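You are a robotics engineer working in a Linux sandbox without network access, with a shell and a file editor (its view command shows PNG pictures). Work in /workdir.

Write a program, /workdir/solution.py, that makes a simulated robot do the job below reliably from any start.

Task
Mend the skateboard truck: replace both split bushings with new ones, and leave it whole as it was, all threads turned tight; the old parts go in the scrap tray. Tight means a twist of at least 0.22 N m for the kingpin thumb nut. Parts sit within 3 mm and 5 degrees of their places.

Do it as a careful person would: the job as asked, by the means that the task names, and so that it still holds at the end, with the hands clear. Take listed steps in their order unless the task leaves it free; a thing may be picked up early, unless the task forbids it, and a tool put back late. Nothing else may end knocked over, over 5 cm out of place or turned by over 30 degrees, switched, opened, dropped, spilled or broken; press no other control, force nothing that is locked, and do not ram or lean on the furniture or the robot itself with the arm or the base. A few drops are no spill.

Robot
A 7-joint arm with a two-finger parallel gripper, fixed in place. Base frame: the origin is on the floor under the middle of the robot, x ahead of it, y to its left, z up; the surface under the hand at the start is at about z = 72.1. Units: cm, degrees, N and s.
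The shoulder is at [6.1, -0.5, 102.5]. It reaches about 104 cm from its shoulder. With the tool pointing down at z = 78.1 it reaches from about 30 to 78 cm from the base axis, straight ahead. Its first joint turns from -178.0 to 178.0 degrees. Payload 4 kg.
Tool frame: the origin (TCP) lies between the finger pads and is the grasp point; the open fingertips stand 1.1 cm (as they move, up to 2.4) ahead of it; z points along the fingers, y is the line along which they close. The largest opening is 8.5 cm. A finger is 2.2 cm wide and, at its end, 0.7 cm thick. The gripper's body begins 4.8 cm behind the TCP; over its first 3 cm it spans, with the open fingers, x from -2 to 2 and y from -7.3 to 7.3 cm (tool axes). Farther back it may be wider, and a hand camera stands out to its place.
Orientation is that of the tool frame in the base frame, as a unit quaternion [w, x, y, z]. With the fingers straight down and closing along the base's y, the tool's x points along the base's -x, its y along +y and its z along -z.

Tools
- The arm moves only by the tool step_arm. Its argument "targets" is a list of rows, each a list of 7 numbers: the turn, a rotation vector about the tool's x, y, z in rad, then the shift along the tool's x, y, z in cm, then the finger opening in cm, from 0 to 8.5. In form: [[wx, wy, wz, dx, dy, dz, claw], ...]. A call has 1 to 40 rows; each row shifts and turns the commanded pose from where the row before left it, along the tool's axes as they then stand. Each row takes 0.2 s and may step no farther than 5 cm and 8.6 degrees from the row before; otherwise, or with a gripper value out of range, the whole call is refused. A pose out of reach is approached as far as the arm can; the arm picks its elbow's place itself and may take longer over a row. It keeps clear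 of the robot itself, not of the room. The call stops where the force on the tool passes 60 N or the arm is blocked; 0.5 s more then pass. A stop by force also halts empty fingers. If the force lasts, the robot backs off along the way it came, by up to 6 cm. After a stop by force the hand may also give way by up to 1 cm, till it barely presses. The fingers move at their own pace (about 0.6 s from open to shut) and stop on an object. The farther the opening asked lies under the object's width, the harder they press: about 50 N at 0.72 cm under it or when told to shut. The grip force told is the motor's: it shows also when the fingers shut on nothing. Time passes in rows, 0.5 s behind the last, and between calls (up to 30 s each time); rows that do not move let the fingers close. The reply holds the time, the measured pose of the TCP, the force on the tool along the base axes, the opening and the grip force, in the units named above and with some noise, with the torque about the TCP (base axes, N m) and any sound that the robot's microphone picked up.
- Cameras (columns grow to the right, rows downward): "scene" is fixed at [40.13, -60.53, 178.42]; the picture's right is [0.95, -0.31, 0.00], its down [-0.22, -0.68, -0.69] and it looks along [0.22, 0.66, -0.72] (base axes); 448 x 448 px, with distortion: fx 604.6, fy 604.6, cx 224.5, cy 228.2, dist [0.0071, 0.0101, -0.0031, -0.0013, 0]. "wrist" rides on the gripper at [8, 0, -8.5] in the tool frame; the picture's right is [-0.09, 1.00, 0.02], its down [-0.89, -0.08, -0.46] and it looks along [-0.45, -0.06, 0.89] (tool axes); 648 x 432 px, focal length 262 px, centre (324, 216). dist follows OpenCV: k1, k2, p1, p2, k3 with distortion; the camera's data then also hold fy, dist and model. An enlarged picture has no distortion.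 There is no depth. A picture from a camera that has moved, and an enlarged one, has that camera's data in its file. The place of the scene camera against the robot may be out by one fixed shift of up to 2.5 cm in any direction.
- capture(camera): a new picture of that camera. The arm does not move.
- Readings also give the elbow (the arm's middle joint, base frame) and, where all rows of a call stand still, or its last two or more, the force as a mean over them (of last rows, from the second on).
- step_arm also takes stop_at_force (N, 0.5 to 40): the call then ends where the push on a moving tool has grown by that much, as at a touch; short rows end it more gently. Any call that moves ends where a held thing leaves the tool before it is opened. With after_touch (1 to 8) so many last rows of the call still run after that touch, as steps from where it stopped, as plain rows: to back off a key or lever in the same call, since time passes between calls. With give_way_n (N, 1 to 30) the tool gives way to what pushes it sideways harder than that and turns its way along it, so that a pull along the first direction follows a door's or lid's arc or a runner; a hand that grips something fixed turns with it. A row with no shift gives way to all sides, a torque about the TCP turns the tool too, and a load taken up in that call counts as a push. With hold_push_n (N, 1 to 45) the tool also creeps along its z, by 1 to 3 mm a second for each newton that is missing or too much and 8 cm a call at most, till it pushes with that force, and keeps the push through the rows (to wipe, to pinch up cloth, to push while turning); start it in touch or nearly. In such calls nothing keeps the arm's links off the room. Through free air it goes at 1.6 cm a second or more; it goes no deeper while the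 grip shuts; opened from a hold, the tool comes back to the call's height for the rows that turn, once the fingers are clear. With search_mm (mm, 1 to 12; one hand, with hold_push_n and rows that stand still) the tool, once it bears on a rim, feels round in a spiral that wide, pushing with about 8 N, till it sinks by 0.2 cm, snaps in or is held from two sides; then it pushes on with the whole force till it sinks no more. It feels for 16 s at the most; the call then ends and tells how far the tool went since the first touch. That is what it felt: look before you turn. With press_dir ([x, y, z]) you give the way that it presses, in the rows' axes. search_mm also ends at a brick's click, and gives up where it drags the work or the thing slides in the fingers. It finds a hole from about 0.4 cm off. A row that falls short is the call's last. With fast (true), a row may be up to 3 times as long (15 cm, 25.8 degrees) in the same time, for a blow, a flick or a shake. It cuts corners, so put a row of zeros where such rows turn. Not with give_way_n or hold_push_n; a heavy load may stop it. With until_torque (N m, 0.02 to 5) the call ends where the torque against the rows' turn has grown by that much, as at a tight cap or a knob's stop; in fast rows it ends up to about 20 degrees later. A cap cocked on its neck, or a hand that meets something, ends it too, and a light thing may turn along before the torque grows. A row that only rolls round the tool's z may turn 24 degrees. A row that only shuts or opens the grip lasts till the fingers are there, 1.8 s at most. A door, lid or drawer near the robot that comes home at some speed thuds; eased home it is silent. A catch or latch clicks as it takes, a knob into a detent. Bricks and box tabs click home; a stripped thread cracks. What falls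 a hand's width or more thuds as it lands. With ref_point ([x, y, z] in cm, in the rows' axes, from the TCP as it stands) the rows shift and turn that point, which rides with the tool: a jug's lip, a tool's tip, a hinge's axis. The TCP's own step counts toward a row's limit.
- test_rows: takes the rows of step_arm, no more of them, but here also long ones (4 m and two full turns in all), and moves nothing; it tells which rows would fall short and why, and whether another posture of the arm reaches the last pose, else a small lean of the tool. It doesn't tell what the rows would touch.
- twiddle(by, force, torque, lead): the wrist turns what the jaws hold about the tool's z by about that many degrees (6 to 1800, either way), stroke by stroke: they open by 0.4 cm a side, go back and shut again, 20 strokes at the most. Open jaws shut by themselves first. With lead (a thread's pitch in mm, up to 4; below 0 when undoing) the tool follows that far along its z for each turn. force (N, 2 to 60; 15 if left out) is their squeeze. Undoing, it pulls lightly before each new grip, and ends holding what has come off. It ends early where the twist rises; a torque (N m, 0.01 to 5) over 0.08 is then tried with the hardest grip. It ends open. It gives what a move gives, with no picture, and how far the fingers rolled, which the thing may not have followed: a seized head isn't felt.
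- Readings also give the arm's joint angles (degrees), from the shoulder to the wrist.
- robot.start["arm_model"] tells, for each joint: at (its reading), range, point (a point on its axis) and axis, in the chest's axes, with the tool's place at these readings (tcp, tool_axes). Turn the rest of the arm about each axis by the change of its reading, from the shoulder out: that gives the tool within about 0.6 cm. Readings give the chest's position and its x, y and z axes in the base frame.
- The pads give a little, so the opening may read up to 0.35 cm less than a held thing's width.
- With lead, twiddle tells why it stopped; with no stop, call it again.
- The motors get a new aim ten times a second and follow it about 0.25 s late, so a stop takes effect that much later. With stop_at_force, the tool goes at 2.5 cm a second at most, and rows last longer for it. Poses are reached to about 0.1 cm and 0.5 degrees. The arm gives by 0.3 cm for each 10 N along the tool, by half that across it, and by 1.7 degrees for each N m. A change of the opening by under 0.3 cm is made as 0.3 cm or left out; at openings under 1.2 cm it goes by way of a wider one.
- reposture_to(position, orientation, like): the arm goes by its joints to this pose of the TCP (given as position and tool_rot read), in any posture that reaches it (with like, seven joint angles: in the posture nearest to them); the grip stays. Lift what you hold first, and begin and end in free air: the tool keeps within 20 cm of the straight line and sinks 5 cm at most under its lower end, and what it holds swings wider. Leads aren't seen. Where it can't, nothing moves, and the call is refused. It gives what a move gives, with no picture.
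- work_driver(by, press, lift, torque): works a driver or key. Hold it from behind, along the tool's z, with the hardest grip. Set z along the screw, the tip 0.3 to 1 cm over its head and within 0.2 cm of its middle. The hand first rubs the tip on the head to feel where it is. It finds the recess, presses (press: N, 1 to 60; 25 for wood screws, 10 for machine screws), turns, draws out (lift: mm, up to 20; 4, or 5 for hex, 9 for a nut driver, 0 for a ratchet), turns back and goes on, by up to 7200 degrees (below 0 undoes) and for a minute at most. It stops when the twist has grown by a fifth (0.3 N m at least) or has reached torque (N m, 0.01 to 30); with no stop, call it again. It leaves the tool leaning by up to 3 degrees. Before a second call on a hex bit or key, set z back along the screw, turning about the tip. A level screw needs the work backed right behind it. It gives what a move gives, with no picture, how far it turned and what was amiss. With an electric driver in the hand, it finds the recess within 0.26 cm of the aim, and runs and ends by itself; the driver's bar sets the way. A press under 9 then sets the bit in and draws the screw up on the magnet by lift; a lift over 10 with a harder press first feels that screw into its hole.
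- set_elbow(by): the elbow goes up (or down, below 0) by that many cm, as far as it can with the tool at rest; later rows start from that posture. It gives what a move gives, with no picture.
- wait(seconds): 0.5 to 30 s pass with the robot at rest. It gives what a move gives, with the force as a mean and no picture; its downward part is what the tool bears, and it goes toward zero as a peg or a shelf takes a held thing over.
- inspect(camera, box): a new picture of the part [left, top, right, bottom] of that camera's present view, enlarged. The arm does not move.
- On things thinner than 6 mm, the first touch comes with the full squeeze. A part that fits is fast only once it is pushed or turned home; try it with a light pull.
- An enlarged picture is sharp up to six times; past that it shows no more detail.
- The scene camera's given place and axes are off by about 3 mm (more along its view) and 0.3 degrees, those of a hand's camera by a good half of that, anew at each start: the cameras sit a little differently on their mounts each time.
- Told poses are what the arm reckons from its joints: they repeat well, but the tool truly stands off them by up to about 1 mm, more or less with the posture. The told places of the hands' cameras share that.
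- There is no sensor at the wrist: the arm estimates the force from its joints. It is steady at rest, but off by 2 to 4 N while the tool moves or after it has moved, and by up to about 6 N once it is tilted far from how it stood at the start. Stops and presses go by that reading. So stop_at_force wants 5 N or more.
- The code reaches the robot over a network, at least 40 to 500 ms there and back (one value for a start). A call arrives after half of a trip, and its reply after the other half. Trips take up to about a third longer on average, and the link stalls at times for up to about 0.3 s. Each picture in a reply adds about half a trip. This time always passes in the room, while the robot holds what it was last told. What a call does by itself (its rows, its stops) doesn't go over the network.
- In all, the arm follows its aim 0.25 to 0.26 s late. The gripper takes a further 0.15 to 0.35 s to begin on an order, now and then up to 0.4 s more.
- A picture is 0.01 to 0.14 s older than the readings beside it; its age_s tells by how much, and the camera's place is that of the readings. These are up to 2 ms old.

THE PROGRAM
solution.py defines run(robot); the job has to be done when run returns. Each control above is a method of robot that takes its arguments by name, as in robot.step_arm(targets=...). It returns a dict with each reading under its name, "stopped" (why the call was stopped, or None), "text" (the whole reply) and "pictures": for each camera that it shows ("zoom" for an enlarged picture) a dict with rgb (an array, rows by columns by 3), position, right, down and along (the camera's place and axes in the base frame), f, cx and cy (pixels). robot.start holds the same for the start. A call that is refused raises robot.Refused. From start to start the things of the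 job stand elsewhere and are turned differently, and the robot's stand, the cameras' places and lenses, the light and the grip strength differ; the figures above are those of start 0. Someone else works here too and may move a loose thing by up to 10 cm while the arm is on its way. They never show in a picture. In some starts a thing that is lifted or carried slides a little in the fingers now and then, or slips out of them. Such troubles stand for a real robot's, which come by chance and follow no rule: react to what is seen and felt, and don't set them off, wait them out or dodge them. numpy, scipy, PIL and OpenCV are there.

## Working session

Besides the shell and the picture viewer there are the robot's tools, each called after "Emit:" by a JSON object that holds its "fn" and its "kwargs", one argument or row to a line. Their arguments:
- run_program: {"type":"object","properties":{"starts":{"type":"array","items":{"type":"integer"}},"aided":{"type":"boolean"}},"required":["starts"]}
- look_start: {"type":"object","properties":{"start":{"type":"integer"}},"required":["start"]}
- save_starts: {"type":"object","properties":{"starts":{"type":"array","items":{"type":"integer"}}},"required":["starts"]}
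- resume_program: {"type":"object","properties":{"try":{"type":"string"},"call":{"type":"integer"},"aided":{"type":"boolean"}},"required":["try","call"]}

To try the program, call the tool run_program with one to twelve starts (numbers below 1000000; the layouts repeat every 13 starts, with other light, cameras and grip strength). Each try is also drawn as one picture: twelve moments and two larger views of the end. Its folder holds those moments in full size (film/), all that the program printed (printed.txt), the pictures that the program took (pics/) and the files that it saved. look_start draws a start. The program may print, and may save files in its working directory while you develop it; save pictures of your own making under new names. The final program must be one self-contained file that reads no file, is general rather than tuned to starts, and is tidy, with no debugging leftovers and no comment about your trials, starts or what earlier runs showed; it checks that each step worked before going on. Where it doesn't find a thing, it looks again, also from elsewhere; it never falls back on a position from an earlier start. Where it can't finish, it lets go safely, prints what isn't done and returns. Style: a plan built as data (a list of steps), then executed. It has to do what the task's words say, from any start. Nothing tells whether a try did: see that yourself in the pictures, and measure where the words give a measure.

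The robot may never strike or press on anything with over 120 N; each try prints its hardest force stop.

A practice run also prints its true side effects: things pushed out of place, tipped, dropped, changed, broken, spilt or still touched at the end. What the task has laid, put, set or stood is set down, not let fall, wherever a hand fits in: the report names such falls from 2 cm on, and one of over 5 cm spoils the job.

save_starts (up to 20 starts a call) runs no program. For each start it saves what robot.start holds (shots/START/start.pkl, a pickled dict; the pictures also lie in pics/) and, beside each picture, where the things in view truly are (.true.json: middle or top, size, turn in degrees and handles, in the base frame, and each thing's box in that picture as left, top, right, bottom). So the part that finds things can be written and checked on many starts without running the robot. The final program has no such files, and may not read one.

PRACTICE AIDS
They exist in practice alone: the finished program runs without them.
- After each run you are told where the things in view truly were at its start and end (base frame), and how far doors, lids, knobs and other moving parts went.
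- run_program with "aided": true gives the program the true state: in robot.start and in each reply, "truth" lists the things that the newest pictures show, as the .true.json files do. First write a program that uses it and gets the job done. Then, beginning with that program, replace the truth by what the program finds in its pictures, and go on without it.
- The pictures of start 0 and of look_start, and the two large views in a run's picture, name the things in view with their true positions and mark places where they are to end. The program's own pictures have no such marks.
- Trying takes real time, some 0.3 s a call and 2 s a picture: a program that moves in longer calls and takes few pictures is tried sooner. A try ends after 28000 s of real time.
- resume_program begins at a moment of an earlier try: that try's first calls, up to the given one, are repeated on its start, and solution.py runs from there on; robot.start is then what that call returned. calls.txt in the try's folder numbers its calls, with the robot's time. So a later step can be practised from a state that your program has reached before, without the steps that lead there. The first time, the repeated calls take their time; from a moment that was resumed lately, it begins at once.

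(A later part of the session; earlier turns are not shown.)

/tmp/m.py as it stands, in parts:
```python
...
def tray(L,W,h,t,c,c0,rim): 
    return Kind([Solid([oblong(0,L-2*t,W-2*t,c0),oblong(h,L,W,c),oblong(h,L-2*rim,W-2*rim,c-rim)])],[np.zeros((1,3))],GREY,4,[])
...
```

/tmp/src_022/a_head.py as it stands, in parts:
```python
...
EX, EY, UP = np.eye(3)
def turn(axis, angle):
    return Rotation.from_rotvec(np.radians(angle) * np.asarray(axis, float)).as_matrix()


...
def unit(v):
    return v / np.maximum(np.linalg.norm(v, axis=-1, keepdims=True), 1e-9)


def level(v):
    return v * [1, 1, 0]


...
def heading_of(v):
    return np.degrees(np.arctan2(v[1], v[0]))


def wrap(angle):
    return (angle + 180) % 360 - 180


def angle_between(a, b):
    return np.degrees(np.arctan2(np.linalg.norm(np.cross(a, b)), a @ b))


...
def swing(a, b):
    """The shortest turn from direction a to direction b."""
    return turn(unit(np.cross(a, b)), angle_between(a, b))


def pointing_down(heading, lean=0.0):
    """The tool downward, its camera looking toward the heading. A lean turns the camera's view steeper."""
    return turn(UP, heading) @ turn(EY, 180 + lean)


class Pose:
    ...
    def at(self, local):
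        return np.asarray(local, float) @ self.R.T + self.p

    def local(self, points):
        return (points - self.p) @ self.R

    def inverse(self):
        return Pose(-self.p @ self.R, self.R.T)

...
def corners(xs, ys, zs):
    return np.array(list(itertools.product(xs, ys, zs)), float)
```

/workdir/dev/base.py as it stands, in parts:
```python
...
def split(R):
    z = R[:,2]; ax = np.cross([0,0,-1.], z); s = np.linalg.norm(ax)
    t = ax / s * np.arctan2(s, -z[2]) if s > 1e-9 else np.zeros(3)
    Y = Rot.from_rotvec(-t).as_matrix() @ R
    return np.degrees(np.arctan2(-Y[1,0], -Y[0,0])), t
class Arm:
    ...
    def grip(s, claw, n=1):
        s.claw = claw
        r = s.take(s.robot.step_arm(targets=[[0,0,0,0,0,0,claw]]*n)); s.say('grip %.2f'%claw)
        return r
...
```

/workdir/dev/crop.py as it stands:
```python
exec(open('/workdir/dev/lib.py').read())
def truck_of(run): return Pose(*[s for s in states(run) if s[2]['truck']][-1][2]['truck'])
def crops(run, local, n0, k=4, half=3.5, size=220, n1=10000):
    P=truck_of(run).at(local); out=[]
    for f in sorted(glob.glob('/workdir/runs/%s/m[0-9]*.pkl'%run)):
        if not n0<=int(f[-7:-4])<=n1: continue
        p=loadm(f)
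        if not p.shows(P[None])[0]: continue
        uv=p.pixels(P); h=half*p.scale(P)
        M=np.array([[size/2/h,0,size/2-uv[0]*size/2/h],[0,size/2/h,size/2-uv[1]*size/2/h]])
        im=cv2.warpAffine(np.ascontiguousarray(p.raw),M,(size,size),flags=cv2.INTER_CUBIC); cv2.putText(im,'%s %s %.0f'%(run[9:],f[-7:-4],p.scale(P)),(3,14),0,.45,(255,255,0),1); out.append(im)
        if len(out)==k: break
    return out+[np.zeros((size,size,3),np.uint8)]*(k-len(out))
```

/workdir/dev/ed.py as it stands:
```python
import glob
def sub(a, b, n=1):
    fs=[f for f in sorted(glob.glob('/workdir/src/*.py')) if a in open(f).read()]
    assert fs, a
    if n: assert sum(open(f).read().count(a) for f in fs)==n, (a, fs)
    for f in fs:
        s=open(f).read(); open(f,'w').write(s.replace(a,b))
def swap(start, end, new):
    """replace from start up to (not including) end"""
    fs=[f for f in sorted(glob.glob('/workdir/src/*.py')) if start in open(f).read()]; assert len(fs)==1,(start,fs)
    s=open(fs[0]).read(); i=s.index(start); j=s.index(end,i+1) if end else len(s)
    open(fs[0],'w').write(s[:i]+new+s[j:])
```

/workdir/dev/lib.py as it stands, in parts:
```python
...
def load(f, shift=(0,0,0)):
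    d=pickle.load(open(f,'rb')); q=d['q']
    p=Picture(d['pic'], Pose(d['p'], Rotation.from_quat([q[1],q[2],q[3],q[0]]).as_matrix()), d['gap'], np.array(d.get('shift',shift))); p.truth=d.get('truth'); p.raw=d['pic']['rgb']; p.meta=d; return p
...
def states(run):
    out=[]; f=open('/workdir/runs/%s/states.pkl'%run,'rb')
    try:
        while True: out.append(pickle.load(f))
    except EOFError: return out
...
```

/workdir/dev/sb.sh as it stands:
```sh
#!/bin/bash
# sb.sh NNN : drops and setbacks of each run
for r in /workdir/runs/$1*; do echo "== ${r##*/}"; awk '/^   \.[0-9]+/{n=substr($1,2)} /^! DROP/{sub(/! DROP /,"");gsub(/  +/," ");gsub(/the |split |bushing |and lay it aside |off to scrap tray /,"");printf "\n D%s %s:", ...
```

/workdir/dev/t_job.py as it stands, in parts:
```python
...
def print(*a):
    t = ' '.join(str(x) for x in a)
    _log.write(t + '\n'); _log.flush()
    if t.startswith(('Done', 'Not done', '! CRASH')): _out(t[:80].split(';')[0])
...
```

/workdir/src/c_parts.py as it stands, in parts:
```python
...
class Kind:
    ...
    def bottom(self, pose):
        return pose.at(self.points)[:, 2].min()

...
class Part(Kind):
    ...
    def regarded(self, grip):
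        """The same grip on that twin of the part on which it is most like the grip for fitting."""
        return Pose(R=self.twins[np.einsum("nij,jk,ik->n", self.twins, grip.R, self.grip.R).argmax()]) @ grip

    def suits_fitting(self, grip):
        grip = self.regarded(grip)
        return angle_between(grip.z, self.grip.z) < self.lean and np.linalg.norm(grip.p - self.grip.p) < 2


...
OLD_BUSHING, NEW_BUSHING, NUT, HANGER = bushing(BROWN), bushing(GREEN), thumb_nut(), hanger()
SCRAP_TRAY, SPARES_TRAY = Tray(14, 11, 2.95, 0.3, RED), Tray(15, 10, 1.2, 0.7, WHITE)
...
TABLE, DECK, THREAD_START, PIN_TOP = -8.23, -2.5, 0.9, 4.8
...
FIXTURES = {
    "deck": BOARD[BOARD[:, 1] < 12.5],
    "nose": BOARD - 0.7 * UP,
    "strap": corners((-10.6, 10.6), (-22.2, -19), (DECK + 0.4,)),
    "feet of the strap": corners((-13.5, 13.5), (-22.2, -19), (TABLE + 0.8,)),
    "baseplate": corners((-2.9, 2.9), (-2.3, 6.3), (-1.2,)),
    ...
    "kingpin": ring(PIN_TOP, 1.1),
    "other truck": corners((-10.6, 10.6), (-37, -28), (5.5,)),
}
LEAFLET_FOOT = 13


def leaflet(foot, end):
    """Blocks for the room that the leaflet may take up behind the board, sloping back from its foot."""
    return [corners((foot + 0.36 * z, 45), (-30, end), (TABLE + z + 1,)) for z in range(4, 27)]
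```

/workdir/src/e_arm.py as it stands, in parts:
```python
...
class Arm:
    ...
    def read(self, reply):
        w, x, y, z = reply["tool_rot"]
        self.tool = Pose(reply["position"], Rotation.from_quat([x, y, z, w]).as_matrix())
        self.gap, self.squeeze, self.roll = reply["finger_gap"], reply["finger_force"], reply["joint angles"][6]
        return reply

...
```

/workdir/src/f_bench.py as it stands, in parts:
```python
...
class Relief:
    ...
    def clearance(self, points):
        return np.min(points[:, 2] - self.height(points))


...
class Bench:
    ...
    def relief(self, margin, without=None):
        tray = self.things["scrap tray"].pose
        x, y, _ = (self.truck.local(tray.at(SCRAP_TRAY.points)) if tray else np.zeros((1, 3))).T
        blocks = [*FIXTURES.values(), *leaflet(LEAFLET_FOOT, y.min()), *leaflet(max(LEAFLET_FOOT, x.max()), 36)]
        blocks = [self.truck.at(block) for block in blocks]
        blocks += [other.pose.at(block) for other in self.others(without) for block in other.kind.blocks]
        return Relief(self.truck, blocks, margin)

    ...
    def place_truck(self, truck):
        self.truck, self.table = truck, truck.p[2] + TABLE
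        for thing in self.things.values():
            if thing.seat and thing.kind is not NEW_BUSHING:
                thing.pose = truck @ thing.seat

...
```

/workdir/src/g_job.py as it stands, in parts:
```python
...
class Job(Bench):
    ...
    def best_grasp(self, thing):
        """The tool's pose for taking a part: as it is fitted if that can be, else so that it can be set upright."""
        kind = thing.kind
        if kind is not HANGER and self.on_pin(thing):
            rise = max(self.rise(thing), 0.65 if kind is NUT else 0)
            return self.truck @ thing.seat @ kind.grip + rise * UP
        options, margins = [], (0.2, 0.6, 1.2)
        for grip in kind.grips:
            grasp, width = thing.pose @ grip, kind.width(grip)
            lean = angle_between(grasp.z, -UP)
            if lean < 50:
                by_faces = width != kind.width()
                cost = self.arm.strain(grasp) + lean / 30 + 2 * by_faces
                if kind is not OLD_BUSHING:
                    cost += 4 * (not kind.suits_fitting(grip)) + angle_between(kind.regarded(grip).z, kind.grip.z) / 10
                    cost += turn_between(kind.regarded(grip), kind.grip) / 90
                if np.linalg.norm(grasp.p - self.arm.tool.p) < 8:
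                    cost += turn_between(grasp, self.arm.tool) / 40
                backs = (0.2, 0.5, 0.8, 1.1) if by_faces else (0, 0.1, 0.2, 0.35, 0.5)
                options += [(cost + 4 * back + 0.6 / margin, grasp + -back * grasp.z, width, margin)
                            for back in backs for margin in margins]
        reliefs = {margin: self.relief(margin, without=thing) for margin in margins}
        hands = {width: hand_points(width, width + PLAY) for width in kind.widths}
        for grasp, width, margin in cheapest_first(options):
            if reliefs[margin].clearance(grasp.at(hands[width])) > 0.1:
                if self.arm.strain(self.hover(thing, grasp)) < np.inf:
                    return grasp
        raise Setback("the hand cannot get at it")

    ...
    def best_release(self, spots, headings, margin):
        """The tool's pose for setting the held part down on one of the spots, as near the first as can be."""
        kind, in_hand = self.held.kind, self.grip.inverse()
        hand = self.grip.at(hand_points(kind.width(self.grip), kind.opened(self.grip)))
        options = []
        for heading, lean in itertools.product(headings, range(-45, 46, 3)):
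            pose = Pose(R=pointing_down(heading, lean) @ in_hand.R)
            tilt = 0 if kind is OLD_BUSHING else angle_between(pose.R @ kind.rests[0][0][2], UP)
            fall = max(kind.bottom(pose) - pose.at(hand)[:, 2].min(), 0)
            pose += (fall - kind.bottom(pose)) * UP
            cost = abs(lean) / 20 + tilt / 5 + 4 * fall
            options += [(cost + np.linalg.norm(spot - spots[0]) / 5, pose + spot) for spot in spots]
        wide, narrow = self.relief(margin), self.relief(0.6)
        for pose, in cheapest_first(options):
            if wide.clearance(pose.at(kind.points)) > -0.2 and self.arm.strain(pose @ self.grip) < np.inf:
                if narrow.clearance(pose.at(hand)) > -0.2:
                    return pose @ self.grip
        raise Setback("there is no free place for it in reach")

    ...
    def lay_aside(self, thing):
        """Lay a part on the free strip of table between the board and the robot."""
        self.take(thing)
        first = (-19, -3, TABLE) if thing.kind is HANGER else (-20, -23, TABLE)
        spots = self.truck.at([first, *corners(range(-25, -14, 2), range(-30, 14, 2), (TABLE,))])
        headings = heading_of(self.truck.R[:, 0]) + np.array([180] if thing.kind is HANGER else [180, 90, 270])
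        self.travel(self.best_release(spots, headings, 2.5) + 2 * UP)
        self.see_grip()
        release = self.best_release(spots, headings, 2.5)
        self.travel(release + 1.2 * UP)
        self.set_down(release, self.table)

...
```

Emit:
{"fn": "run_program", "kwargs": {
  "starts": [100,101,102,103,104,105,106,107,108,109,110,111]
}}

```text
start 100: the program ran to its end; ended at 828 s after 207 calls; force stops 0; side effects: none; picture: runs/026_start100/film.png
truly, at the start (base frame, cm): barrel bushing middle [57.1, 43.9, 72.3], turned 72.0 degrees; wheeled truck hanger middle [71.8, 21.3, 81.8], turned -85.0 degrees; barrel bushing middle [59.1, 37.2, 72.3], turned 126.0 degrees; kingpin thumb nut middle [72.0, 19.2, 83.9], turned -85.0 degrees; split bushing middle [72.0, 19.2, 82.2], turned -85.0 degrees; scrap tray inside top [76.8, 51.0, 71.6], turned -99.0 degrees
truly, at the end (base frame, cm): barrel bushing middle [72.0, 19.2, 82.2], turned 2.0 degrees; wheeled truck hanger middle [71.9, 21.4, 81.8], turned -85.0 degrees; kingpin thumb nut middle [72.0, 19.2, 83.9], turned -13.0 degrees; split bushing middle [76.1, 49.1, 72.3], turned 36.0 degrees; split bushing middle [78.3, 52.5, 72.3], turned 49.0 degrees; scrap tray inside top [76.9, 51.1, 71.6], turned -99.0 degrees; spares tray middle [59.2, 40.9, 71.8], turned -46.0 degrees
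Done: both bushings are replaced, the nut is tight and the old ones lie in the s

start 101: the program ran to its end; ended at 798 s after 229 calls; force stops 0; side effects: none; picture: runs/026_start101/film.png
truly, at the start (base frame, cm): barrel bushing middle [58.1, 33.8, 74.0], turned -15.0 degrees; wheeled truck hanger middle [71.9, 10.9, 83.5], turned -84.0 degrees; barrel bushing middle [54.4, 26.2, 74.0], turned -9.0 degrees; kingpin thumb nut middle [72.2, 8.7, 85.7], turned 100.0 degrees; split bushing middle [72.2, 8.7, 81.8], turned -84.0 degrees; split bushing middle [72.2, 8.7, 83.8], turned -84.0 degrees; scrap tray inside top [77.1, 34.0, 73.3], turned -68.0 degrees; spares tray middle [57.6, 28.9, 73.5], turned -115.0 degrees
truly, at the end (base frame, cm): wheeled truck hanger middle [71.9, 10.9, 83.5], turned -84.0 degrees; barrel bushing middle [72.1, 8.8, 83.8], turned -92.0 degrees; kingpin thumb nut middle [72.2, 8.7, 85.5], turned -12.0 degrees; split bushing middle [75.5, 33.3, 74.0], turned 25.0 degrees; split bushing middle [78.3, 35.1, 74.0], turned 29.0 degrees; scrap tray inside top [77.2, 34.1, 73.3], turned -68.0 degrees; spares tray middle [57.6, 28.9, 73.5], turned -115.0 degrees; scrap tray middle [77.2, 34.1, 74.4], turned -68.0 degrees; truck leaflet middle [96.7, 6.0, 86.1], turned -85.0 degrees
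Done: both bushings are replaced, the nut is tight and the old ones lie in the s

start 102: the program ran to its end; ended at 776 s after 209 calls; force stops 0; side effects: none; picture: runs/026_start102/film.png
truly, at the start (base frame, cm): barrel bushing middle [58.1, 18.6, 72.8], turned 32.0 degrees; wheeled truck hanger middle [65.4, -7.8, 82.3], turned -85.0 degrees; barrel bushing middle [62.9, 15.8, 72.8], turned 76.0 degrees; kingpin thumb nut middle [65.6, -10.0, 84.5], turned -175.0 degrees; split bushing middle [65.6, -10.0, 82.6], turned -85.0 degrees; scrap tray inside top [77.0, 18.2, 72.1], turned -119.0 degrees; spares tray middle [61.3, 16.7, 72.3], turned -71.0 degrees
truly, at the end (base frame, cm): wheeled truck hanger middle [65.5, -7.9, 82.3], turned -85.0 degrees; barrel bushing middle [65.6, -9.9, 82.6], turned -24.0 degrees; kingpin thumb nut middle [65.6, -10.0, 84.3], turned 166.0 degrees; split bushing middle [75.8, 16.0, 72.8], turned 45.0 degrees; split bushing middle [77.5, 18.9, 72.8], turned 15.0 degrees; scrap tray inside top [77.1, 18.2, 72.1], turned -119.0 degrees; spares tray middle [61.3, 16.7, 72.3], turned -71.0 degrees
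Done: both bushings are replaced, the nut is tight and the old ones lie in the s

start 103: the program ran to its end; ended at 878 s after 217 calls; force stops 0; side effects: none; picture: runs/026_start103/film.png
truly, at the start (base frame, cm): barrel bushing middle [26.3, 57.1, 72.8], turned 117.0 degrees; wheeled truck hanger middle [50.1, 50.9, 82.3], turned -50.0 degrees; barrel bushing middle [31.9, 53.3, 72.8], turned 86.0 degrees; kingpin thumb nut middle [51.6, 49.3, 84.3], turned -50.0 degrees; split bushing middle [51.6, 49.3, 80.6], turned -50.0 degrees; split bushing middle [51.6, 49.3, 82.6], turned -50.0 degrees; scrap tray inside top [41.3, 74.3, 72.1], turned -53.0 degrees; spares tray middle [29.9, 56.8, 72.3], turned -39.0 degrees
truly, at the end (base frame, cm): barrel bushing middle [51.6, 49.3, 80.6], turned 7.0 degrees; wheeled truck hanger middle [50.2, 50.9, 82.3], turned -51.0 degrees; barrel bushing middle [51.6, 49.2, 82.6], turned -25.0 degrees; kingpin thumb nut middle [51.6, 49.3, 84.3], turned 26.0 degrees; split bushing middle [40.5, 73.1, 72.8], turned 64.0 degrees; split bushing middle [41.5, 78.8, 72.8], turned 60.0 degrees; scrap tray inside top [41.3, 74.3, 72.1], turned -53.0 degrees; spares tray middle [29.9, 56.8, 72.3], turned -39.0 degrees; scrap tray middle [41.3, 74.3, 73.2], turned -53.0 degrees
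Done: both bushings are replaced, the nut is tight and the old ones lie in the s

start 104: the program ran to its end; ended at 866 s after 214 calls; force stops 0; side effects: none; picture: runs/026_start104/film.png
truly, at the start (base frame, cm): barrel bushing middle [58.9, 24.2, 73.2], turned 16.0 degrees; wheeled truck hanger middle [73.2, 5.1, 82.7], turned -91.0 degrees; barrel bushing middle [57.0, 19.6, 73.2], turned -124.0 degrees; kingpin thumb nut middle [73.1, 2.9, 84.7], turned -91.0 degrees; split bushing middle [73.1, 2.9, 81.1], turned -91.0 degrees; split bushing middle [73.1, 2.9, 83.1], turned -91.0 degrees; scrap tray inside top [80.8, 26.8, 72.5], turned -75.0 degrees
truly, at the end (base frame, cm): wheeled truck hanger middle [73.2, 5.0, 82.7], turned -91.0 degrees; kingpin thumb nut middle [73.1, 2.9, 84.7], turned 164.0 degrees; split bushing middle [80.2, 25.5, 73.2], turned 20.0 degrees; split bushing middle [82.9, 27.7, 73.2], turned 22.0 degrees; scrap tray inside top [80.9, 26.9, 72.5], turned -75.0 degrees; spares tray middle [58.2, 20.1, 72.7], turned -93.0 degrees; scrap tray middle [80.9, 26.9, 73.6], turned -75.0 degrees
Done: both bushings are replaced, the nut is tight and the old ones lie in the s

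start 105: the program ran to its end; ended at 767 s after 208 calls; force stops 0; side effects: none; picture: runs/026_start105/film.png
truly, at the start (base frame, cm): barrel bushing middle [24.2, 61.7, 72.6], turned 2.0 degrees; wheeled truck hanger middle [50.7, 43.5, 82.1], turned -52.0 degrees; barrel bushing middle [24.3, 55.4, 72.6], turned 55.0 degrees; kingpin thumb nut middle [52.0, 41.8, 84.4], turned -150.0 degrees; split bushing middle [52.0, 41.8, 80.5], turned -52.0 degrees; split bushing middle [52.0, 41.8, 82.5], turned -52.0 degrees; scrap tray inside top [37.2, 68.3, 71.9], turned -38.0 degrees
truly, at the end (base frame, cm): barrel bushing middle [52.0, 41.8, 80.5], turned -124.0 degrees; wheeled truck hanger middle [50.7, 43.5, 82.1], turned -52.0 degrees; barrel bushing middle [52.1, 41.8, 82.5], turned -27.0 degrees; kingpin thumb nut middle [52.0, 41.8, 84.1], turned 102.0 degrees; split bushing middle [37.1, 66.5, 72.6], turned 66.0 degrees; split bushing middle [37.6, 69.8, 72.6], turned 68.0 degrees; scrap tray inside top [37.2, 68.4, 71.9], turned -38.0 degrees; spares tray middle [25.2, 58.2, 72.1], turned -66.0 degrees
Done: both bushings are replaced, the nut is tight and the old ones lie in the s

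start 106: the program ran to its end; ended at 899 s after 230 calls; force stops 0; side effects: none; picture: runs/026_start106/film.png
truly, at the start (base frame, cm): barrel bushing middle [54.7, 20.1, 72.6], turned -16.0 degrees; wheeled truck hanger middle [71.5, -0.4, 82.1], turned -92.0 degrees; barrel bushing middle [60.3, 12.1, 72.6], turned 99.0 degrees; kingpin thumb nut middle [71.4, -2.6, 84.1], turned -92.0 degrees; split bushing middle [71.4, -2.6, 80.4], turned -92.0 degrees; split bushing middle [71.4, -2.6, 82.4], turned -92.0 degrees; scrap tray inside top [77.9, 25.5, 71.9], turned -101.0 degrees
truly, at the end (base frame, cm): barrel bushing middle [71.4, -2.6, 80.4], turned -62.0 degrees; wheeled truck hanger middle [71.6, -0.4, 82.1], turned -92.0 degrees; barrel bushing middle [71.5, -2.6, 82.4], turned -87.0 degrees; kingpin thumb nut middle [71.4, -2.6, 84.1], turned -20.0 degrees; split bushing middle [76.2, 24.3, 72.6], turned 20.0 degrees; split bushing middle [80.1, 26.2, 72.6], turned 19.0 degrees; scrap tray inside top [78.1, 25.5, 71.9], turned -101.0 degrees; spares tray middle [58.4, 17.0, 72.1], turned -46.0 degrees; scrap tray middle [78.1, 25.5, 73.0], turned -101.0 degrees; truck leaflet middle [96.9, 3.9, 84.7], turned -92.0 degrees
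Done: both bushings are replaced, the nut is tight and the old ones lie in the s

start 107: the program ran to its end; ended at 869 s after 210 calls; force stops 0; side effects: none; picture: runs/026_start107/film.png
truly, at the start (base frame, cm): barrel bushing middle [59.5, 25.8, 73.2], turned -173.0 degrees; wheeled truck hanger middle [69.3, 1.1, 82.7], turned -92.0 degrees; barrel bushing middle [55.0, 21.2, 73.2], turned -12.0 degrees; kingpin thumb nut middle [69.2, -1.1, 84.9], turned 168.0 degrees; split bushing middle [69.2, -1.1, 81.1], turned -92.0 degrees; split bushing middle [69.2, -1.1, 83.1], turned -92.0 degrees; scrap tray inside top [82.8, 25.9, 72.5], turned -89.0 degrees
truly, at the end (base frame, cm): barrel bushing middle [69.3, -1.1, 83.1], turned 125.0 degrees; wheeled truck hanger middle [69.4, 1.1, 82.7], turned -92.0 degrees; barrel bushing middle [69.3, -1.2, 81.1], turned -149.0 degrees; kingpin thumb nut middle [69.2, -1.1, 84.8], turned 65.0 degrees; split bushing middle [81.4, 25.4, 73.2], turned 19.0 degrees; split bushing middle [85.2, 26.7, 73.2], turned 20.0 degrees; scrap tray inside top [82.8, 25.9, 72.5], turned -89.0 degrees; spares tray middle [59.0, 24.0, 72.7], turned -137.0 degrees; truck leaflet middle [91.8, -6.5, 85.4], turned -93.0 degrees
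Done: both bushings are replaced, the nut is tight and the old ones lie in the s

start 108: the program ran to its end; ended at 774 s after 208 calls; force stops 0; side effects: none; picture: runs/026_start108/film.png
truly, at the start (base frame, cm): barrel bushing middle [69.2, -6.9, 73.1], turned 162.0 degrees; wheeled truck hanger middle [61.0, -30.7, 82.6], turned -134.0 degrees; barrel bushing middle [68.0, -11.8, 73.1], turned -3.0 degrees; kingpin thumb nut middle [59.5, -32.3, 84.9], turned 117.0 degrees; split bushing middle [59.5, -32.3, 81.0], turned -134.0 degrees; split bushing middle [59.5, -32.3, 83.0], turned -134.0 degrees; scrap tray inside top [80.9, -20.9, 72.4], turned -114.0 degrees
truly, at the end (base frame, cm): barrel bushing middle [59.5, -32.3, 83.0], turned 41.0 degrees; wheeled truck hanger middle [61.0, -30.7, 82.6], turned -135.0 degrees; barrel bushing middle [59.5, -32.3, 81.0], turned -123.0 degrees; kingpin thumb nut middle [59.5, -32.3, 84.6], turned 23.0 degrees; split bushing middle [79.1, -19.8, 73.1], turned -16.0 degrees; split bushing middle [82.7, -21.4, 73.1], turned -46.0 degrees; scrap tray inside top [81.1, -21.0, 72.4], turned -114.0 degrees; spares tray middle [70.5, -10.0, 72.6], turned -98.0 degrees; scrap tray middle [81.1, -21.0, 73.5], turned -114.0 degrees
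Done: both bushings are replaced, the nut is tight and the old ones lie in the s

start 109: the program ran to its end; ended at 879 s after 232 calls; force stops 0; side effects: none; picture: runs/026_start109/film.png
truly, at the start (base frame, cm): barrel bushing middle [55.1, 20.7, 73.2], turned -35.0 degrees; wheeled truck hanger middle [66.6, -2.3, 82.7], turned -97.0 degrees; barrel bushing middle [53.4, 12.0, 73.2], turned -82.0 degrees; kingpin thumb nut middle [66.4, -4.4, 84.7], turned -97.0 degrees; split bushing middle [66.4, -4.4, 83.0], turned -97.0 degrees; scrap tray inside top [75.4, 21.2, 72.5], turned -90.0 degrees
truly, at the end (base frame, cm): wheeled truck hanger middle [66.6, -2.3, 82.7], turned -97.0 degrees; barrel bushing middle [66.4, -4.5, 83.0], turned 116.0 degrees; kingpin thumb nut middle [66.4, -4.4, 84.7], turned -27.0 degrees; split bushing middle [74.5, 18.8, 73.2], turned 47.0 degrees; split bushing middle [76.1, 21.8, 73.2], turned 47.0 degrees; scrap tray inside top [75.6, 21.3, 72.5], turned -90.0 degrees; spares tray middle [54.7, 17.3, 72.7], turned -116.0 degrees; scrap tray middle [75.6, 21.3, 73.6], turned -90.0 degrees
Done: both bushings are replaced, the nut is tight and the old ones lie in the s

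start 110: the program ran to its end; ended at 888 s after 213 calls; force stops 0; side effects: none; picture: runs/026_start110/film.png
truly, at the start (base frame, cm): barrel bushing middle [31.0, 56.8, 72.2], turned -59.0 degrees; wheeled truck hanger middle [50.2, 50.7, 81.7], turned -46.0 degrees; barrel bushing middle [35.4, 54.2, 72.2], turned 65.0 degrees; kingpin thumb nut middle [51.8, 49.1, 83.7], turned -46.0 degrees; split bushing middle [51.8, 49.1, 82.0], turned -46.0 degrees; scrap tray inside top [39.7, 74.1, 71.5], turned -40.0 degrees
truly, at the end (base frame, cm): barrel bushing middle [51.8, 49.1, 82.0], turned -151.0 degrees; wheeled truck hanger middle [50.3, 50.7, 81.7], turned -46.0 degrees; kingpin thumb nut middle [51.8, 49.1, 83.7], turned 42.0 degrees; split bushing middle [40.1, 73.4, 72.2], turned 66.0 degrees; split bushing middle [40.6, 76.6, 72.2], turned 67.0 degrees; scrap tray inside top [39.8, 74.3, 71.5], turned -40.0 degrees; spares tray middle [33.7, 57.7, 71.7], turned -44.0 degrees; scrap tray middle [39.8, 74.3, 72.6], turned -40.0 degrees
Done: both bushings are replaced, the nut is tight and the old ones lie in the s

start 111: the program ran to its end; ended at 810 s after 218 calls; force stops 0; side effects: none; picture: runs/026_start111/film.png
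truly, at the start (base frame, cm): barrel bushing middle [51.6, 25.1, 72.6], turned -38.0 degrees; wheeled truck hanger middle [64.0, -5.3, 82.1], turned -89.0 degrees; barrel bushing middle [53.1, 18.1, 72.6], turned 126.0 degrees; kingpin thumb nut middle [64.1, -7.5, 84.3], turned 51.0 degrees; scrap tray inside top [71.2, 16.5, 71.9], turned -94.0 degrees
truly, at the end (base frame, cm): wheeled truck hanger middle [64.1, -5.3, 82.1], turned -89.0 degrees; kingpin thumb nut middle [64.1, -7.5, 84.1], turned 32.0 degrees; split bushing middle [74.2, 17.3, 72.6], turned -14.0 degrees; split bushing middle [70.2, 17.0, 72.6], turned 45.0 degrees; scrap tray inside top [71.3, 16.5, 71.9], turned -94.0 degrees; scrap tray middle [71.3, 16.5, 73.0], turned -94.0 degrees; spares tray middle [53.6, 23.1, 72.1], turned -72.0 degrees; truck leaflet middle [89.6, -9.0, 84.8], turned -93.0 degrees
Done: both bushings are replaced, the nut is tight and the old ones lie in the s
```

```bash
cd /workdir && dev/sb.sh 026; cat dev/ends.py; python3 dev/ends.py 4 $(ls -d runs/026_* | xargs -n1 basename)
```

```text
== 026_start100
 => Done: both bushings are replaced, the nu
== 026_start101
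 => Done: both bushings are replaced, the nu
== 026_start102
 => Done: both bushings are replaced, the nu
== 026_start103
 => Done: both bushings are replaced, the nu
== 026_start104
 => Done: both bushings are replaced, the nu
== 026_start105
 => Done: both bushings are replaced, the nu
== 026_start106
 => Done: both bushings are replaced, the nu
== 026_start107
 => Done: both bushings are replaced, the nu
== 026_start108
 => Done: both bushings are replaced, the nu
== 026_start109
 => Done: both bushings are replaced, the nu
== 026_start110
 => Done: both bushings are replaced, the nu
== 026_start111
 => Done: both bushings are replaced, the nu
import sys,glob,cv2,numpy as np
tiles=[]
for r in sys.argv[2:]:
    f=sorted(glob.glob('/workdir/runs/%s/film/*.png'%r)); f=[x for x in f if 'scene' in x] or f
    im=cv2.imread(f[-1]); cv2.putText(im,r,(5,440),0,.6,(255,255,255),2); tiles.append(im)
c=int(sys.argv[1]); tiles+= [tiles[0]*0]*(-len(tiles)%c)
cv2.imwrite('/tmp/a.png',np.vstack([np.hstack(tiles[k:k+c]) for k in range(0,len(tiles),c)]))
```

View /workdir/runs/026_start106/film.png

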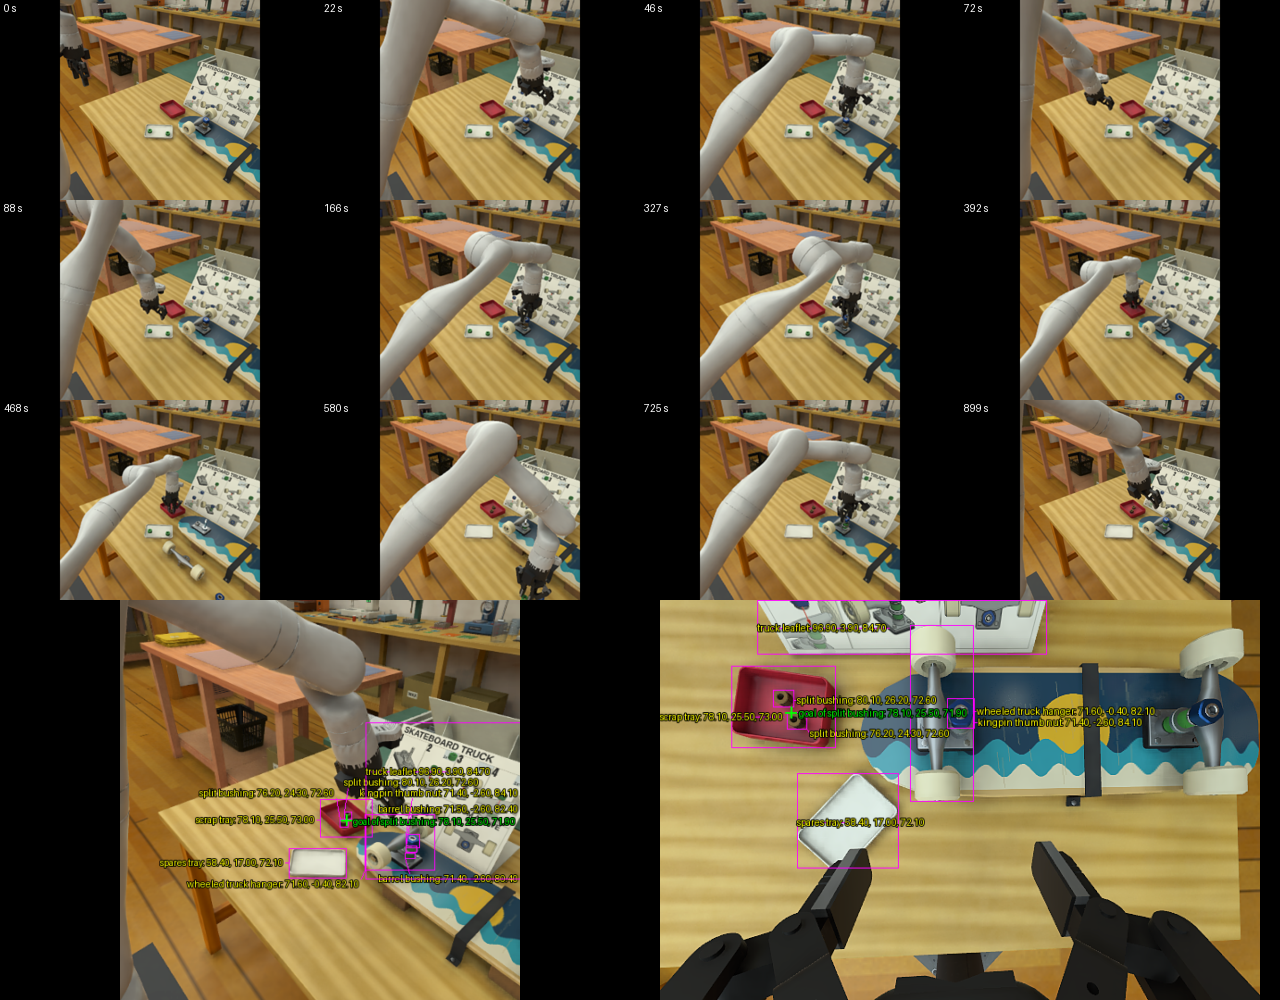

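```bash
cd /workdir && cp -r src /tmp/src_026 && ls -d runs/021_* && ls shots | tr '\n' ' ' && cat > /tmp/e1.py <<'EOF'
exec(open('/workdir/dev/ed.py').read())
swap('LEAFLET_FOOT = 13', None, '''LEAFLET_FOOT = 13


def leaflet(bays):
    """Blocks for the room that the leaflet may take up, sloping back from behind the board and from these bays."""
    for y in range(-30, 36, 2):
        foot = max([LEAFLET_FOOT] + [x for x, start, end in bays if start <= y <= end - 2])
        yield from (corners((foot + 0.36 * z, 45), (y, y + 2), (TABLE + z + 2,)) for z in range(4, 27, 2))
''')
sub('''    "other truck": corners((-10.6, 10.6), (-37, -28), (5.5,)),
''','''    "other truck": corners((-10.6, 10.6), (-37, -28), (5.5,)),
    "edge of the table": corners((-70, -36), (-70, 70), (TABLE + 0.3,)),
''')
swap('''        tray = self.things["scrap tray"].pose
        x, y, _''','''        blocks += [other.pose.at''','''        bays, tray = [], self.things["scrap tray"]
        if tray.pose:
            x, y, _ = self.truck.local(tray.pose.at(SCRAP_TRAY.points)).T
            bays.append((x.max(), y.min() - 1, np.inf))
        if without:
            x, y, _ = self.truck.local(without.pose.p)
            bays.append((x + 1, y - 8, y + 8))
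        blocks = [self.truck.at(block) for block in (*FIXTURES.values(), *leaflet(bays))]
''')
sub('if lean < 50:','if lean < 65:')
sub('''                backs = (0.2, 0.5, 0.8, 1.1) if by_faces else (0, 0.1, 0.2, 0.35, 0.5)
                options += [(cost + 4 * back + 0.6 / margin, grasp + -back * grasp.z, width, margin)
                            for back in backs for margin in margins]
''','''                backs = (0.2, 0.5, 0.8, 1.1) if by_faces else (0, 0.1, 0.2, 0.35, 0.5, 0.75)
                options += [(cost + 4 * back + 5 * abs(aside) + 0.6 / margin, grasp @ Pose((aside, 0, -back)), width, margin)
                            for back, aside, margin in itertools.product(backs, (0, -0.6, 0.6), margins)]
''')
sub('''        for heading, lean in itertools.product(headings, range(-45, 46, 3)):
            pose = Pose(R=pointing_down(heading, lean) @ in_hand.R)
            tilt = 0 if kind is OLD_BUSHING else angle_between(pose.R @ kind.rests[0][0][2], UP)
            fall = max(kind.bottom(pose) - pose.at(hand)[:, 2].min(), 0)
            pose += (fall - kind.bottom(pose)) * UP
            cost = abs(lean) / 20 + tilt / 5 + 4 * fall
''','''        for (choice, heading), lean in itertools.product(enumerate(headings), range(-60, 61, 3)):
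            pose = Pose(R=pointing_down(heading, lean) @ in_hand.R)
            fall = max(kind.bottom(pose) - pose.at(hand)[:, 2].min(), 0)
            pose += (fall - kind.bottom(pose)) * UP
            cost = choice / 2 + abs(lean) / 20 + 4 * fall
            if kind is not OLD_BUSHING:
                tilt, rank = min((angle_between(pose.R[2], rest[2]), rank) for rank, (rest, _) in enumerate(kind.rests))
                cost += 10 * rank + tilt / 8 + (tilt / 15) ** 2
''')
sub('''        headings = heading_of(self.truck.R[:, 0]) + np.array([180] if thing.kind is HANGER else [180, 90, 270])
''','''        headings = [180, 90, 270] if thing.kind.suits_fitting(self.grip) else [90, 270, 120, 240, 180]
        headings = np.add(headings, heading_of(self.truck.R[:, 0]))
''')
EOF
python3 /tmp/e1.py; cat > dev/plan_sim.py <<'EOF'
exec(open('/workdir/dev/crop.py').read())
class Fake:
    Refused=KeyError
    def __init__(s,n): s.start=pickle.load(open('/workdir/shots/%d/start.pkl'%n,'rb'))
def job_of(run, step):
    job=Job(Fake(int(run.split('start')[1]) if int(run.split('start')[1])<20 else int(run.split('start')[1])%13))
    s=[s for s in states(run) if step in s[0]][-1][2]
    job.place_truck(Pose(*s['truck']))
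    for k,p in s['things'].items(): job.things[k].pose=p and Pose(*p)
    return job
def settle(kind,pose,table):
    rests=[r for r,_ in kind.rests]
    if kind is HANGER:
        roll=np.degrees(np.arctan2(pose.R[2,1],pose.R[2,2])); k=0 if -15<roll<72 else 1 if -110<roll<=-15 else 2
        up=rests[k][2]; d=roll
    else:
        d=angle_between(pose.z,UP); k=0 if d<50 else 2 if d>130 else 1
        up=[UP,unit(level(pose.R[2])),-UP][k]
        if kind is not NUT and k==2: k=0
    q=Pose(pose.p,swing(pose.R@up,UP)@pose.R)
    return q+(table-kind.bottom(q))*UP,k,d
class Stop(Exception): pass
def regrasp(job,thing,n=5):
    log=[]; kind=thing.kind
    for _ in range(n):
        job.held=None
        try: g=job.best_grasp(thing)
        except Setback: return log+['NOGRASP']
        job.grip=kind.regarded(thing.pose.inverse()@g)
        if kind.suits_fitting(job.grip): return log+['ok']
        job.held=thing; out=[]
        job.travel=lambda *a:None; job.see_grip=lambda:True; job.set_down=lambda r,*a:out.append(r)
        try: job.lay_aside(thing)
        except Setback: return log+['NOPLACE']
        r=out[0]; thing.pose,k,d=settle(kind,r@job.grip.inverse(),job.table)
        log.append('g%.0f r%.0f@%.0f %s d%.0f->%d'%(angle_between(g.z,-UP),angle_between(r.z,-UP),wrap(heading_of(r.R[:,1])-90-heading_of(job.truck.R[:,0])),job.truck.local(thing.pose.p)[:2].round(),d,k))
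    return log+['LOOP']
if __name__=='__main__':
    name,step,rest=sys.argv[1],sys.argv[2],int(sys.argv[3]); rng=np.random.default_rng(1)
    for run in sorted(os.path.basename(r) for r in glob.glob('/workdir/runs/021_*')):
        for _ in range(2):
            job=job_of(run,step); thing=job.things[name]; kind=thing.kind
            while True:
                pose=Pose(job.truck.at((rng.uniform(-28,-12),rng.uniform(-12,12),0)),turn(UP,rng.uniform(0,360))@kind.rests[rest][0])
                thing.pose=pose+(job.table-kind.bottom(pose))*UP
                if job.relief(.2,without=thing).clearance(thing.pose.at(kind.points))>-.05: break
            t=time.time(); print(run[4:],regrasp(job,thing),'%.0fs'%(time.time()-t),flush=True)
EOF
python3 dev/plan_sim.py hanger "fit the hanger" 2
```

```text
runs/021_start1
runs/021_start10
runs/021_start11
runs/021_start12
runs/021_start2
runs/021_start3
runs/021_start5
runs/021_start6
runs/021_start7
runs/021_start9
0 1 10 11 12 13 14 15 16 17 18 19 2 3 4 5 6 7 8 9 start1 ['g28 r60@90 [-23.   6.] d52->0', 'ok'] 1s
start1 ['g28 r60@90 [-23.   6.] d52->0', 'ok'] 1s
start10 ['g58 r51@90 [-25.  -2.] d31->0', 'ok'] 1s
start10 ['g2 r0@90 [-23.  -4.] d142->2', 'g43 r60@90 [-25.  -2.] d37->0', 'ok'] 1s
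start11 ['g58 r39@90 [-23.   6.] d43->0', 'ok'] 1s
start11 ['g43 r60@-120 [-25. -30.] d37->0', 'g10 r9@90 [-23.  -4.] d16->0', 'ok'] 1s
start12 ['g43 r57@90 [-25.  -2.] d40->0', 'ok'] 1s
start12 ['g2 r0@90 [-23.  -4.] d142->2', 'g43 r57@90 [-25.  -2.] d40->0', 'ok'] 1s
start2 ['g3 r3@-90 [-23.  -4.] d140->2', 'g27 r60@-90 [-25.  -4.] d53->0', 'ok'] 1s
start2 ['g2 r0@90 [-23.  -4.] d142->2', 'g43 r60@90 [-23.   6.] d37->0', 'ok'] 1s
start3 ['g12 r12@90 [-23.  -4.] d140->2', 'g27 r60@-90 [-25. -10.] d53->0', 'ok'] 1s
start3 ['g58 r51@90 [-23.   6.] d31->0', 'ok'] 1s
start5 ['g2 r0@120 [-23.  -4.] d142->2', 'g27 r57@-90 [-25. -18.] d56->0', 'ok'] 1s
start5 ['g2 r0@120 [-23.  -4.] d142->2', 'g27 r57@-90 [-25. -18.] d56->0', 'ok'] 1s
start6 ['g2 r0@90 [-23.  -4.] d142->2', 'g43 r57@90 [-25.  -2.] d40->0', 'ok'] 1s
start6 ['g28 r60@90 [-25.  -2.] d52->0', 'ok'] 1s
start7 ['g43 r39@90 [-23.  10.] d58->0', 'g10 r9@90 [-23.  -2.] d16->0', 'ok'] 2s
start7 ['g58 r36@90 [-23.   6.] d46->0', 'ok'] 1s
start9 ['g28 r60@90 [-25.  -2.] d52->0', 'ok'] 1s
start9 ['g2 r0@90 [-23.  -4.] d142->2', 'g43 r60@90 [-25.  -2.] d37->0', 'ok'] 1s
```

```bash
cd /workdir && python3 - <<'EOF'
exec(open('/workdir/dev/ed.py').read())
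sub('corners((-70, -36), (-70, 70), (TABLE + 0.3,))','corners((-70, -36.5), (-70, 70), (TABLE + 3,))')
EOF
(python3 dev/plan_sim.py hanger "fit the hanger" 2 > /tmp/p1; python3 dev/plan_sim.py hanger "fit the hanger" 1 >/tmp/p2;  python3 dev/plan_sim.py hanger "fit the hanger" 0 >/tmp/p6) & (python3 dev/plan_sim.py nut "set the thumb" 1 > /tmp/p3; python3 dev/plan_sim.py nut "set the thumb" 2 > /tmp/p4; python3 dev/plan_sim.py "new upper" "fit the new upper" 1 > /tmp/p5); wait; for i in 1 2 6 3 4 5; do echo "-- $i"; awk 'NR%2==1 || !/ok/' /tmp/p$i | cut -c1-170; done
```

```text
-- 1
start1 ['g28 r60@90 [-23.   6.] d52->0', 'ok'] 1s
start10 ['g58 r51@90 [-23.   6.] d31->0', 'ok'] 1s
start11 ['g58 r39@90 [-23.   6.] d43->0', 'ok'] 1s
start12 ['g43 r57@90 [-23.   6.] d40->0', 'ok'] 1s
start2 ['g3 r3@-90 [-23.  -4.] d140->2', 'g27 r57@-90 [-23.  -4.] d56->0', 'ok'] 1s
start3 ['g12 r12@90 [-23.  -4.] d140->2', 'g27 r57@-90 [-23.  -4.] d56->0', 'ok'] 1s
start5 ['g2 r0@120 [-23.  -4.] d142->2', 'g27 r51@-90 [-23.  -4.] d62->0', 'ok'] 1s
start6 ['g2 r0@90 [-23.  -4.] d142->2', 'g43 r57@90 [-23.   6.] d40->0', 'ok'] 1s
start7 ['g43 r39@90 [-23.  10.] d58->0', 'g10 r9@90 [-23.  -2.] d16->0', 'ok'] 2s
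start9 ['g28 r60@120 [-23.   0.] d52->0', 'ok'] 1s
-- 2
start1 ['ok'] 0s
start10 ['g6 r60@-120 [-23.  -4.] d7->0', 'ok'] 1s
start11 ['ok'] 0s
start12 ['g7 r45@120 [-23.  -4.] d-7->0', 'ok'] 1s
start2 ['g37 r33@120 [-23.  -4.] d11->0', 'ok'] 1s
start3 ['g37 r33@120 [-23.  -4.] d11->0', 'ok'] 1s
start5 ['g22 r42@90 [-23.   6.] d5->0', 'ok'] 1s
start6 ['ok'] 0s
start7 ['g7 r45@120 [-23.  -2.] d-7->0', 'ok'] 1s
start9 ['g21 r54@-120 [-23.  -2.] d16->0', 'ok'] 1s
-- 6
start1 ['ok'] 0s
start10 ['g10 r9@90 [-23.  -4.] d16->0', 'ok'] 1s
start11 ['g10 r9@90 [-23.  -4.] d16->0', 'ok'] 1s
start12 ['ok'] 0s
start2 ['ok'] 0s
start3 ['ok'] 0s
start5 ['ok'] 0s
start6 ['ok'] 0s
start7 ['ok'] 0s
start9 ['ok'] 0s
-- 3
start1 ['g0 r45@90 [-20. -23.] d45->0', 'ok'] 1s
start1 ['NOGRASP'] 1s
start10 ['g15 r45@90 [-20. -23.] d45->0', 'ok'] 1s
start11 ['g45 r33@90 [-20. -23.] d12->0', 'ok'] 1s
start12 ['g15 r60@-90 [-20. -23.] d15->0', 'ok'] 1s
start2 ['g21 r45@90 [-20. -23.] d60->1', 'g45 r39@90 [-20. -23.] d6->0', 'ok'] 2s
start3 ['g15 r45@90 [-20. -23.] d30->0', 'ok'] 1s
start5 ['g15 r60@-90 [-19. -26.] d15->0', 'ok'] 1s
start6 ['g30 r60@-90 [-20. -23.] d0->0', 'ok'] 1s
start7 ['g45 r33@90 [-19. -24.] d12->0', 'ok'] 1s
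start9 ['g30 r51@-90 [-20. -23.] d9->0', 'ok'] 1s
-- 4
start1 ['g15 r15@90 [-20. -23.] d180->2', 'g45 r45@90 [-20. -23.] d180->2', 'g45 r45@90 [-20. -23.] d180->2', 'g45 r45@90 [-20. -23.] d180->2', 'g45 r45@90 [-20. -23.] d1
start1 ['g0 r0@90 [-20. -23.] d180->2', 'g45 r45@90 [-20. -23.] d180->2', 'g45 r45@90 [-20. -23.] d180->2', 'g45 r45@90 [-20. -23.] d180->2', 'g45 r45@90 [-20. -23.] d180
start10 ['g45 r45@90 [-20. -23.] d180->2', 'g60 r60@-90 [-20. -23.] d180->2', 'g60 r60@-90 [-20. -23.] d180->2', 'g60 r60@-90 [-20. -23.] d180->2', 'g60 r60@-90 [-20. -23
start10 ['g45 r45@90 [-20. -23.] d180->2', 'g60 r60@-90 [-20. -23.] d180->2', 'g60 r60@-90 [-20. -23.] d180->2', 'g60 r60@-90 [-20. -23.] d180->2', 'g60 r60@-90 [-20. -23
start11 ['g45 r42@90 [-20. -23.] d177->2', 'g60 r60@-120 [-20. -23.] d180->2', 'g60 r60@-120 [-20. -23.] d180->2', 'g60 r60@-120 [-20. -23.] d180->2', 'g60 r60@-120 [-20.
start11 ['g45 r42@90 [-20. -23.] d177->2', 'g60 r60@-120 [-20. -23.] d180->2', 'g60 r60@-120 [-20. -23.] d180->2', 'g60 r60@-120 [-20. -23.] d180->2', 'g60 r60@-120 [-20.
start12 ['g45 r45@90 [-20. -23.] d180->2', 'g60 r60@-90 [-20. -23.] d180->2', 'g60 r60@-90 [-20. -23.] d180->2', 'g60 r60@-90 [-20. -23.] d180->2', 'g60 r60@-90 [-20. -23
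start12 ['g45 r45@90 [-20. -23.] d180->2', 'g60 r60@-90 [-20. -23.] d180->2', 'g60 r60@-90 [-20. -23.] d180->2', 'g60 r60@-90 [-20. -23.] d180->2', 'g60 r60@-90 [-20. -23
start2 ['g15 r15@90 [-20. -23.] d180->2', 'g60 r60@-90 [-20. -23.] d180->2', 'g60 r60@-90 [-20. -23.] d180->2', 'g60 r60@-90 [-20. -23.] d180->2', 'g60 r60@-90 [-20. -23.
start2 ['g15 r15@90 [-20. -23.] d180->2', 'g60 r60@-90 [-20. -23.] d180->2', 'g60 r60@-90 [-20. -23.] d180->2', 'g60 r60@-90 [-20. -23.] d180->2', 'g60 r60@-90 [-20. -23.
start3 ['g15 r15@90 [-20. -23.] d180->2', 'g45 r45@90 [-20. -23.] d180->2', 'g45 r45@90 [-20. -23.] d180->2', 'g45 r45@90 [-20. -23.] d180->2', 'g45 r45@90 [-20. -23.] d1
start3 ['g45 r45@90 [-20. -23.] d180->2', 'g45 r45@90 [-20. -23.] d180->2', 'g45 r45@90 [-20. -23.] d180->2', 'g45 r45@90 [-20. -23.] d180->2', 'g45 r45@90 [-20. -23.] d1
start5 ['g45 r45@90 [-20. -23.] d180->2', 'g45 r45@90 [-20. -23.] d180->2', 'g45 r45@90 [-20. -23.] d180->2', 'g45 r45@90 [-20. -23.] d180->2', 'g45 r45@90 [-20. -23.] d1
start5 ['g45 r45@90 [-20. -23.] d180->2', 'g45 r45@90 [-20. -23.] d180->2', 'g45 r45@90 [-20. -23.] d180->2', 'g45 r45@90 [-20. -23.] d180->2', 'g45 r45@90 [-20. -23.] d1
start6 ['g15 r15@90 [-20. -23.] d180->2', 'g60 r60@-90 [-20. -23.] d180->2', 'g60 r60@-90 [-20. -23.] d180->2', 'g60 r60@-90 [-20. -23.] d180->2', 'g60 r60@-90 [-20. -23.
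start6 ['g15 r15@90 [-20. -23.] d180->2', 'g60 r60@-90 [-20. -23.] d180->2', 'g60 r60@-90 [-20. -23.] d180->2', 'g60 r60@-90 [-20. -23.] d180->2', 'g60 r60@-90 [-20. -23.
start7 ['g45 r45@90 [-20. -23.] d180->2', 'g45 r45@90 [-20. -23.] d180->2', 'g45 r45@90 [-20. -23.] d180->2', 'g45 r45@90 [-20. -23.] d180->2', 'g45 r45@90 [-20. -23.] d1
start7 ['g15 r15@90 [-20. -23.] d180->2', 'g45 r45@90 [-20. -23.] d180->2', 'g45 r45@90 [-20. -23.] d180->2', 'g45 r45@90 [-20. -23.] d180->2', 'g45 r45@90 [-20. -23.] d1
start9 ['g15 r15@90 [-20. -23.] d180->2', 'g15 r15@90 [-20. -23.] d180->2', 'g15 r15@90 [-20. -23.] d180->2', 'g15 r15@90 [-20. -23.] d180->2', 'g15 r15@90 [-20. -23.] d1
start9 ['g30 r30@90 [-20. -23.] d180->2', 'g15 r15@90 [-20. -23.] d180->2', 'g15 r15@90 [-20. -23.] d180->2', 'g15 r15@90 [-20. -23.] d180->2', 'g15 r15@90 [-20. -23.] d1
-- 5
start1 ['g15 r60@-90 [-21. -30.] d15->0', 'ok'] 1s
start10 ['g21 r60@-90 [-25. -26.] d15->0', 'ok'] 1s
start11 ['g45 r39@90 [-17. -28.] d6->0', 'ok'] 1s
start12 ['g15 r60@-90 [-23. -28.] d15->0', 'ok'] 1s
start2 ['g21 r60@-90 [-25. -26.] d15->0', 'ok'] 1s
start3 ['g30 r60@-90 [-23. -28.] d0->0', 'ok'] 1s
start5 ['g15 r60@-90 [-21. -30.] d15->0', 'ok'] 1s
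start6 ['g45 r42@90 [-17. -28.] d3->0', 'ok'] 1s
start7 ['g45 r36@90 [-17. -28.] d9->0', 'ok'] 1s
start9 ['g30 r51@90 [-17. -16.] d9->0', 'ok'] 1s
```

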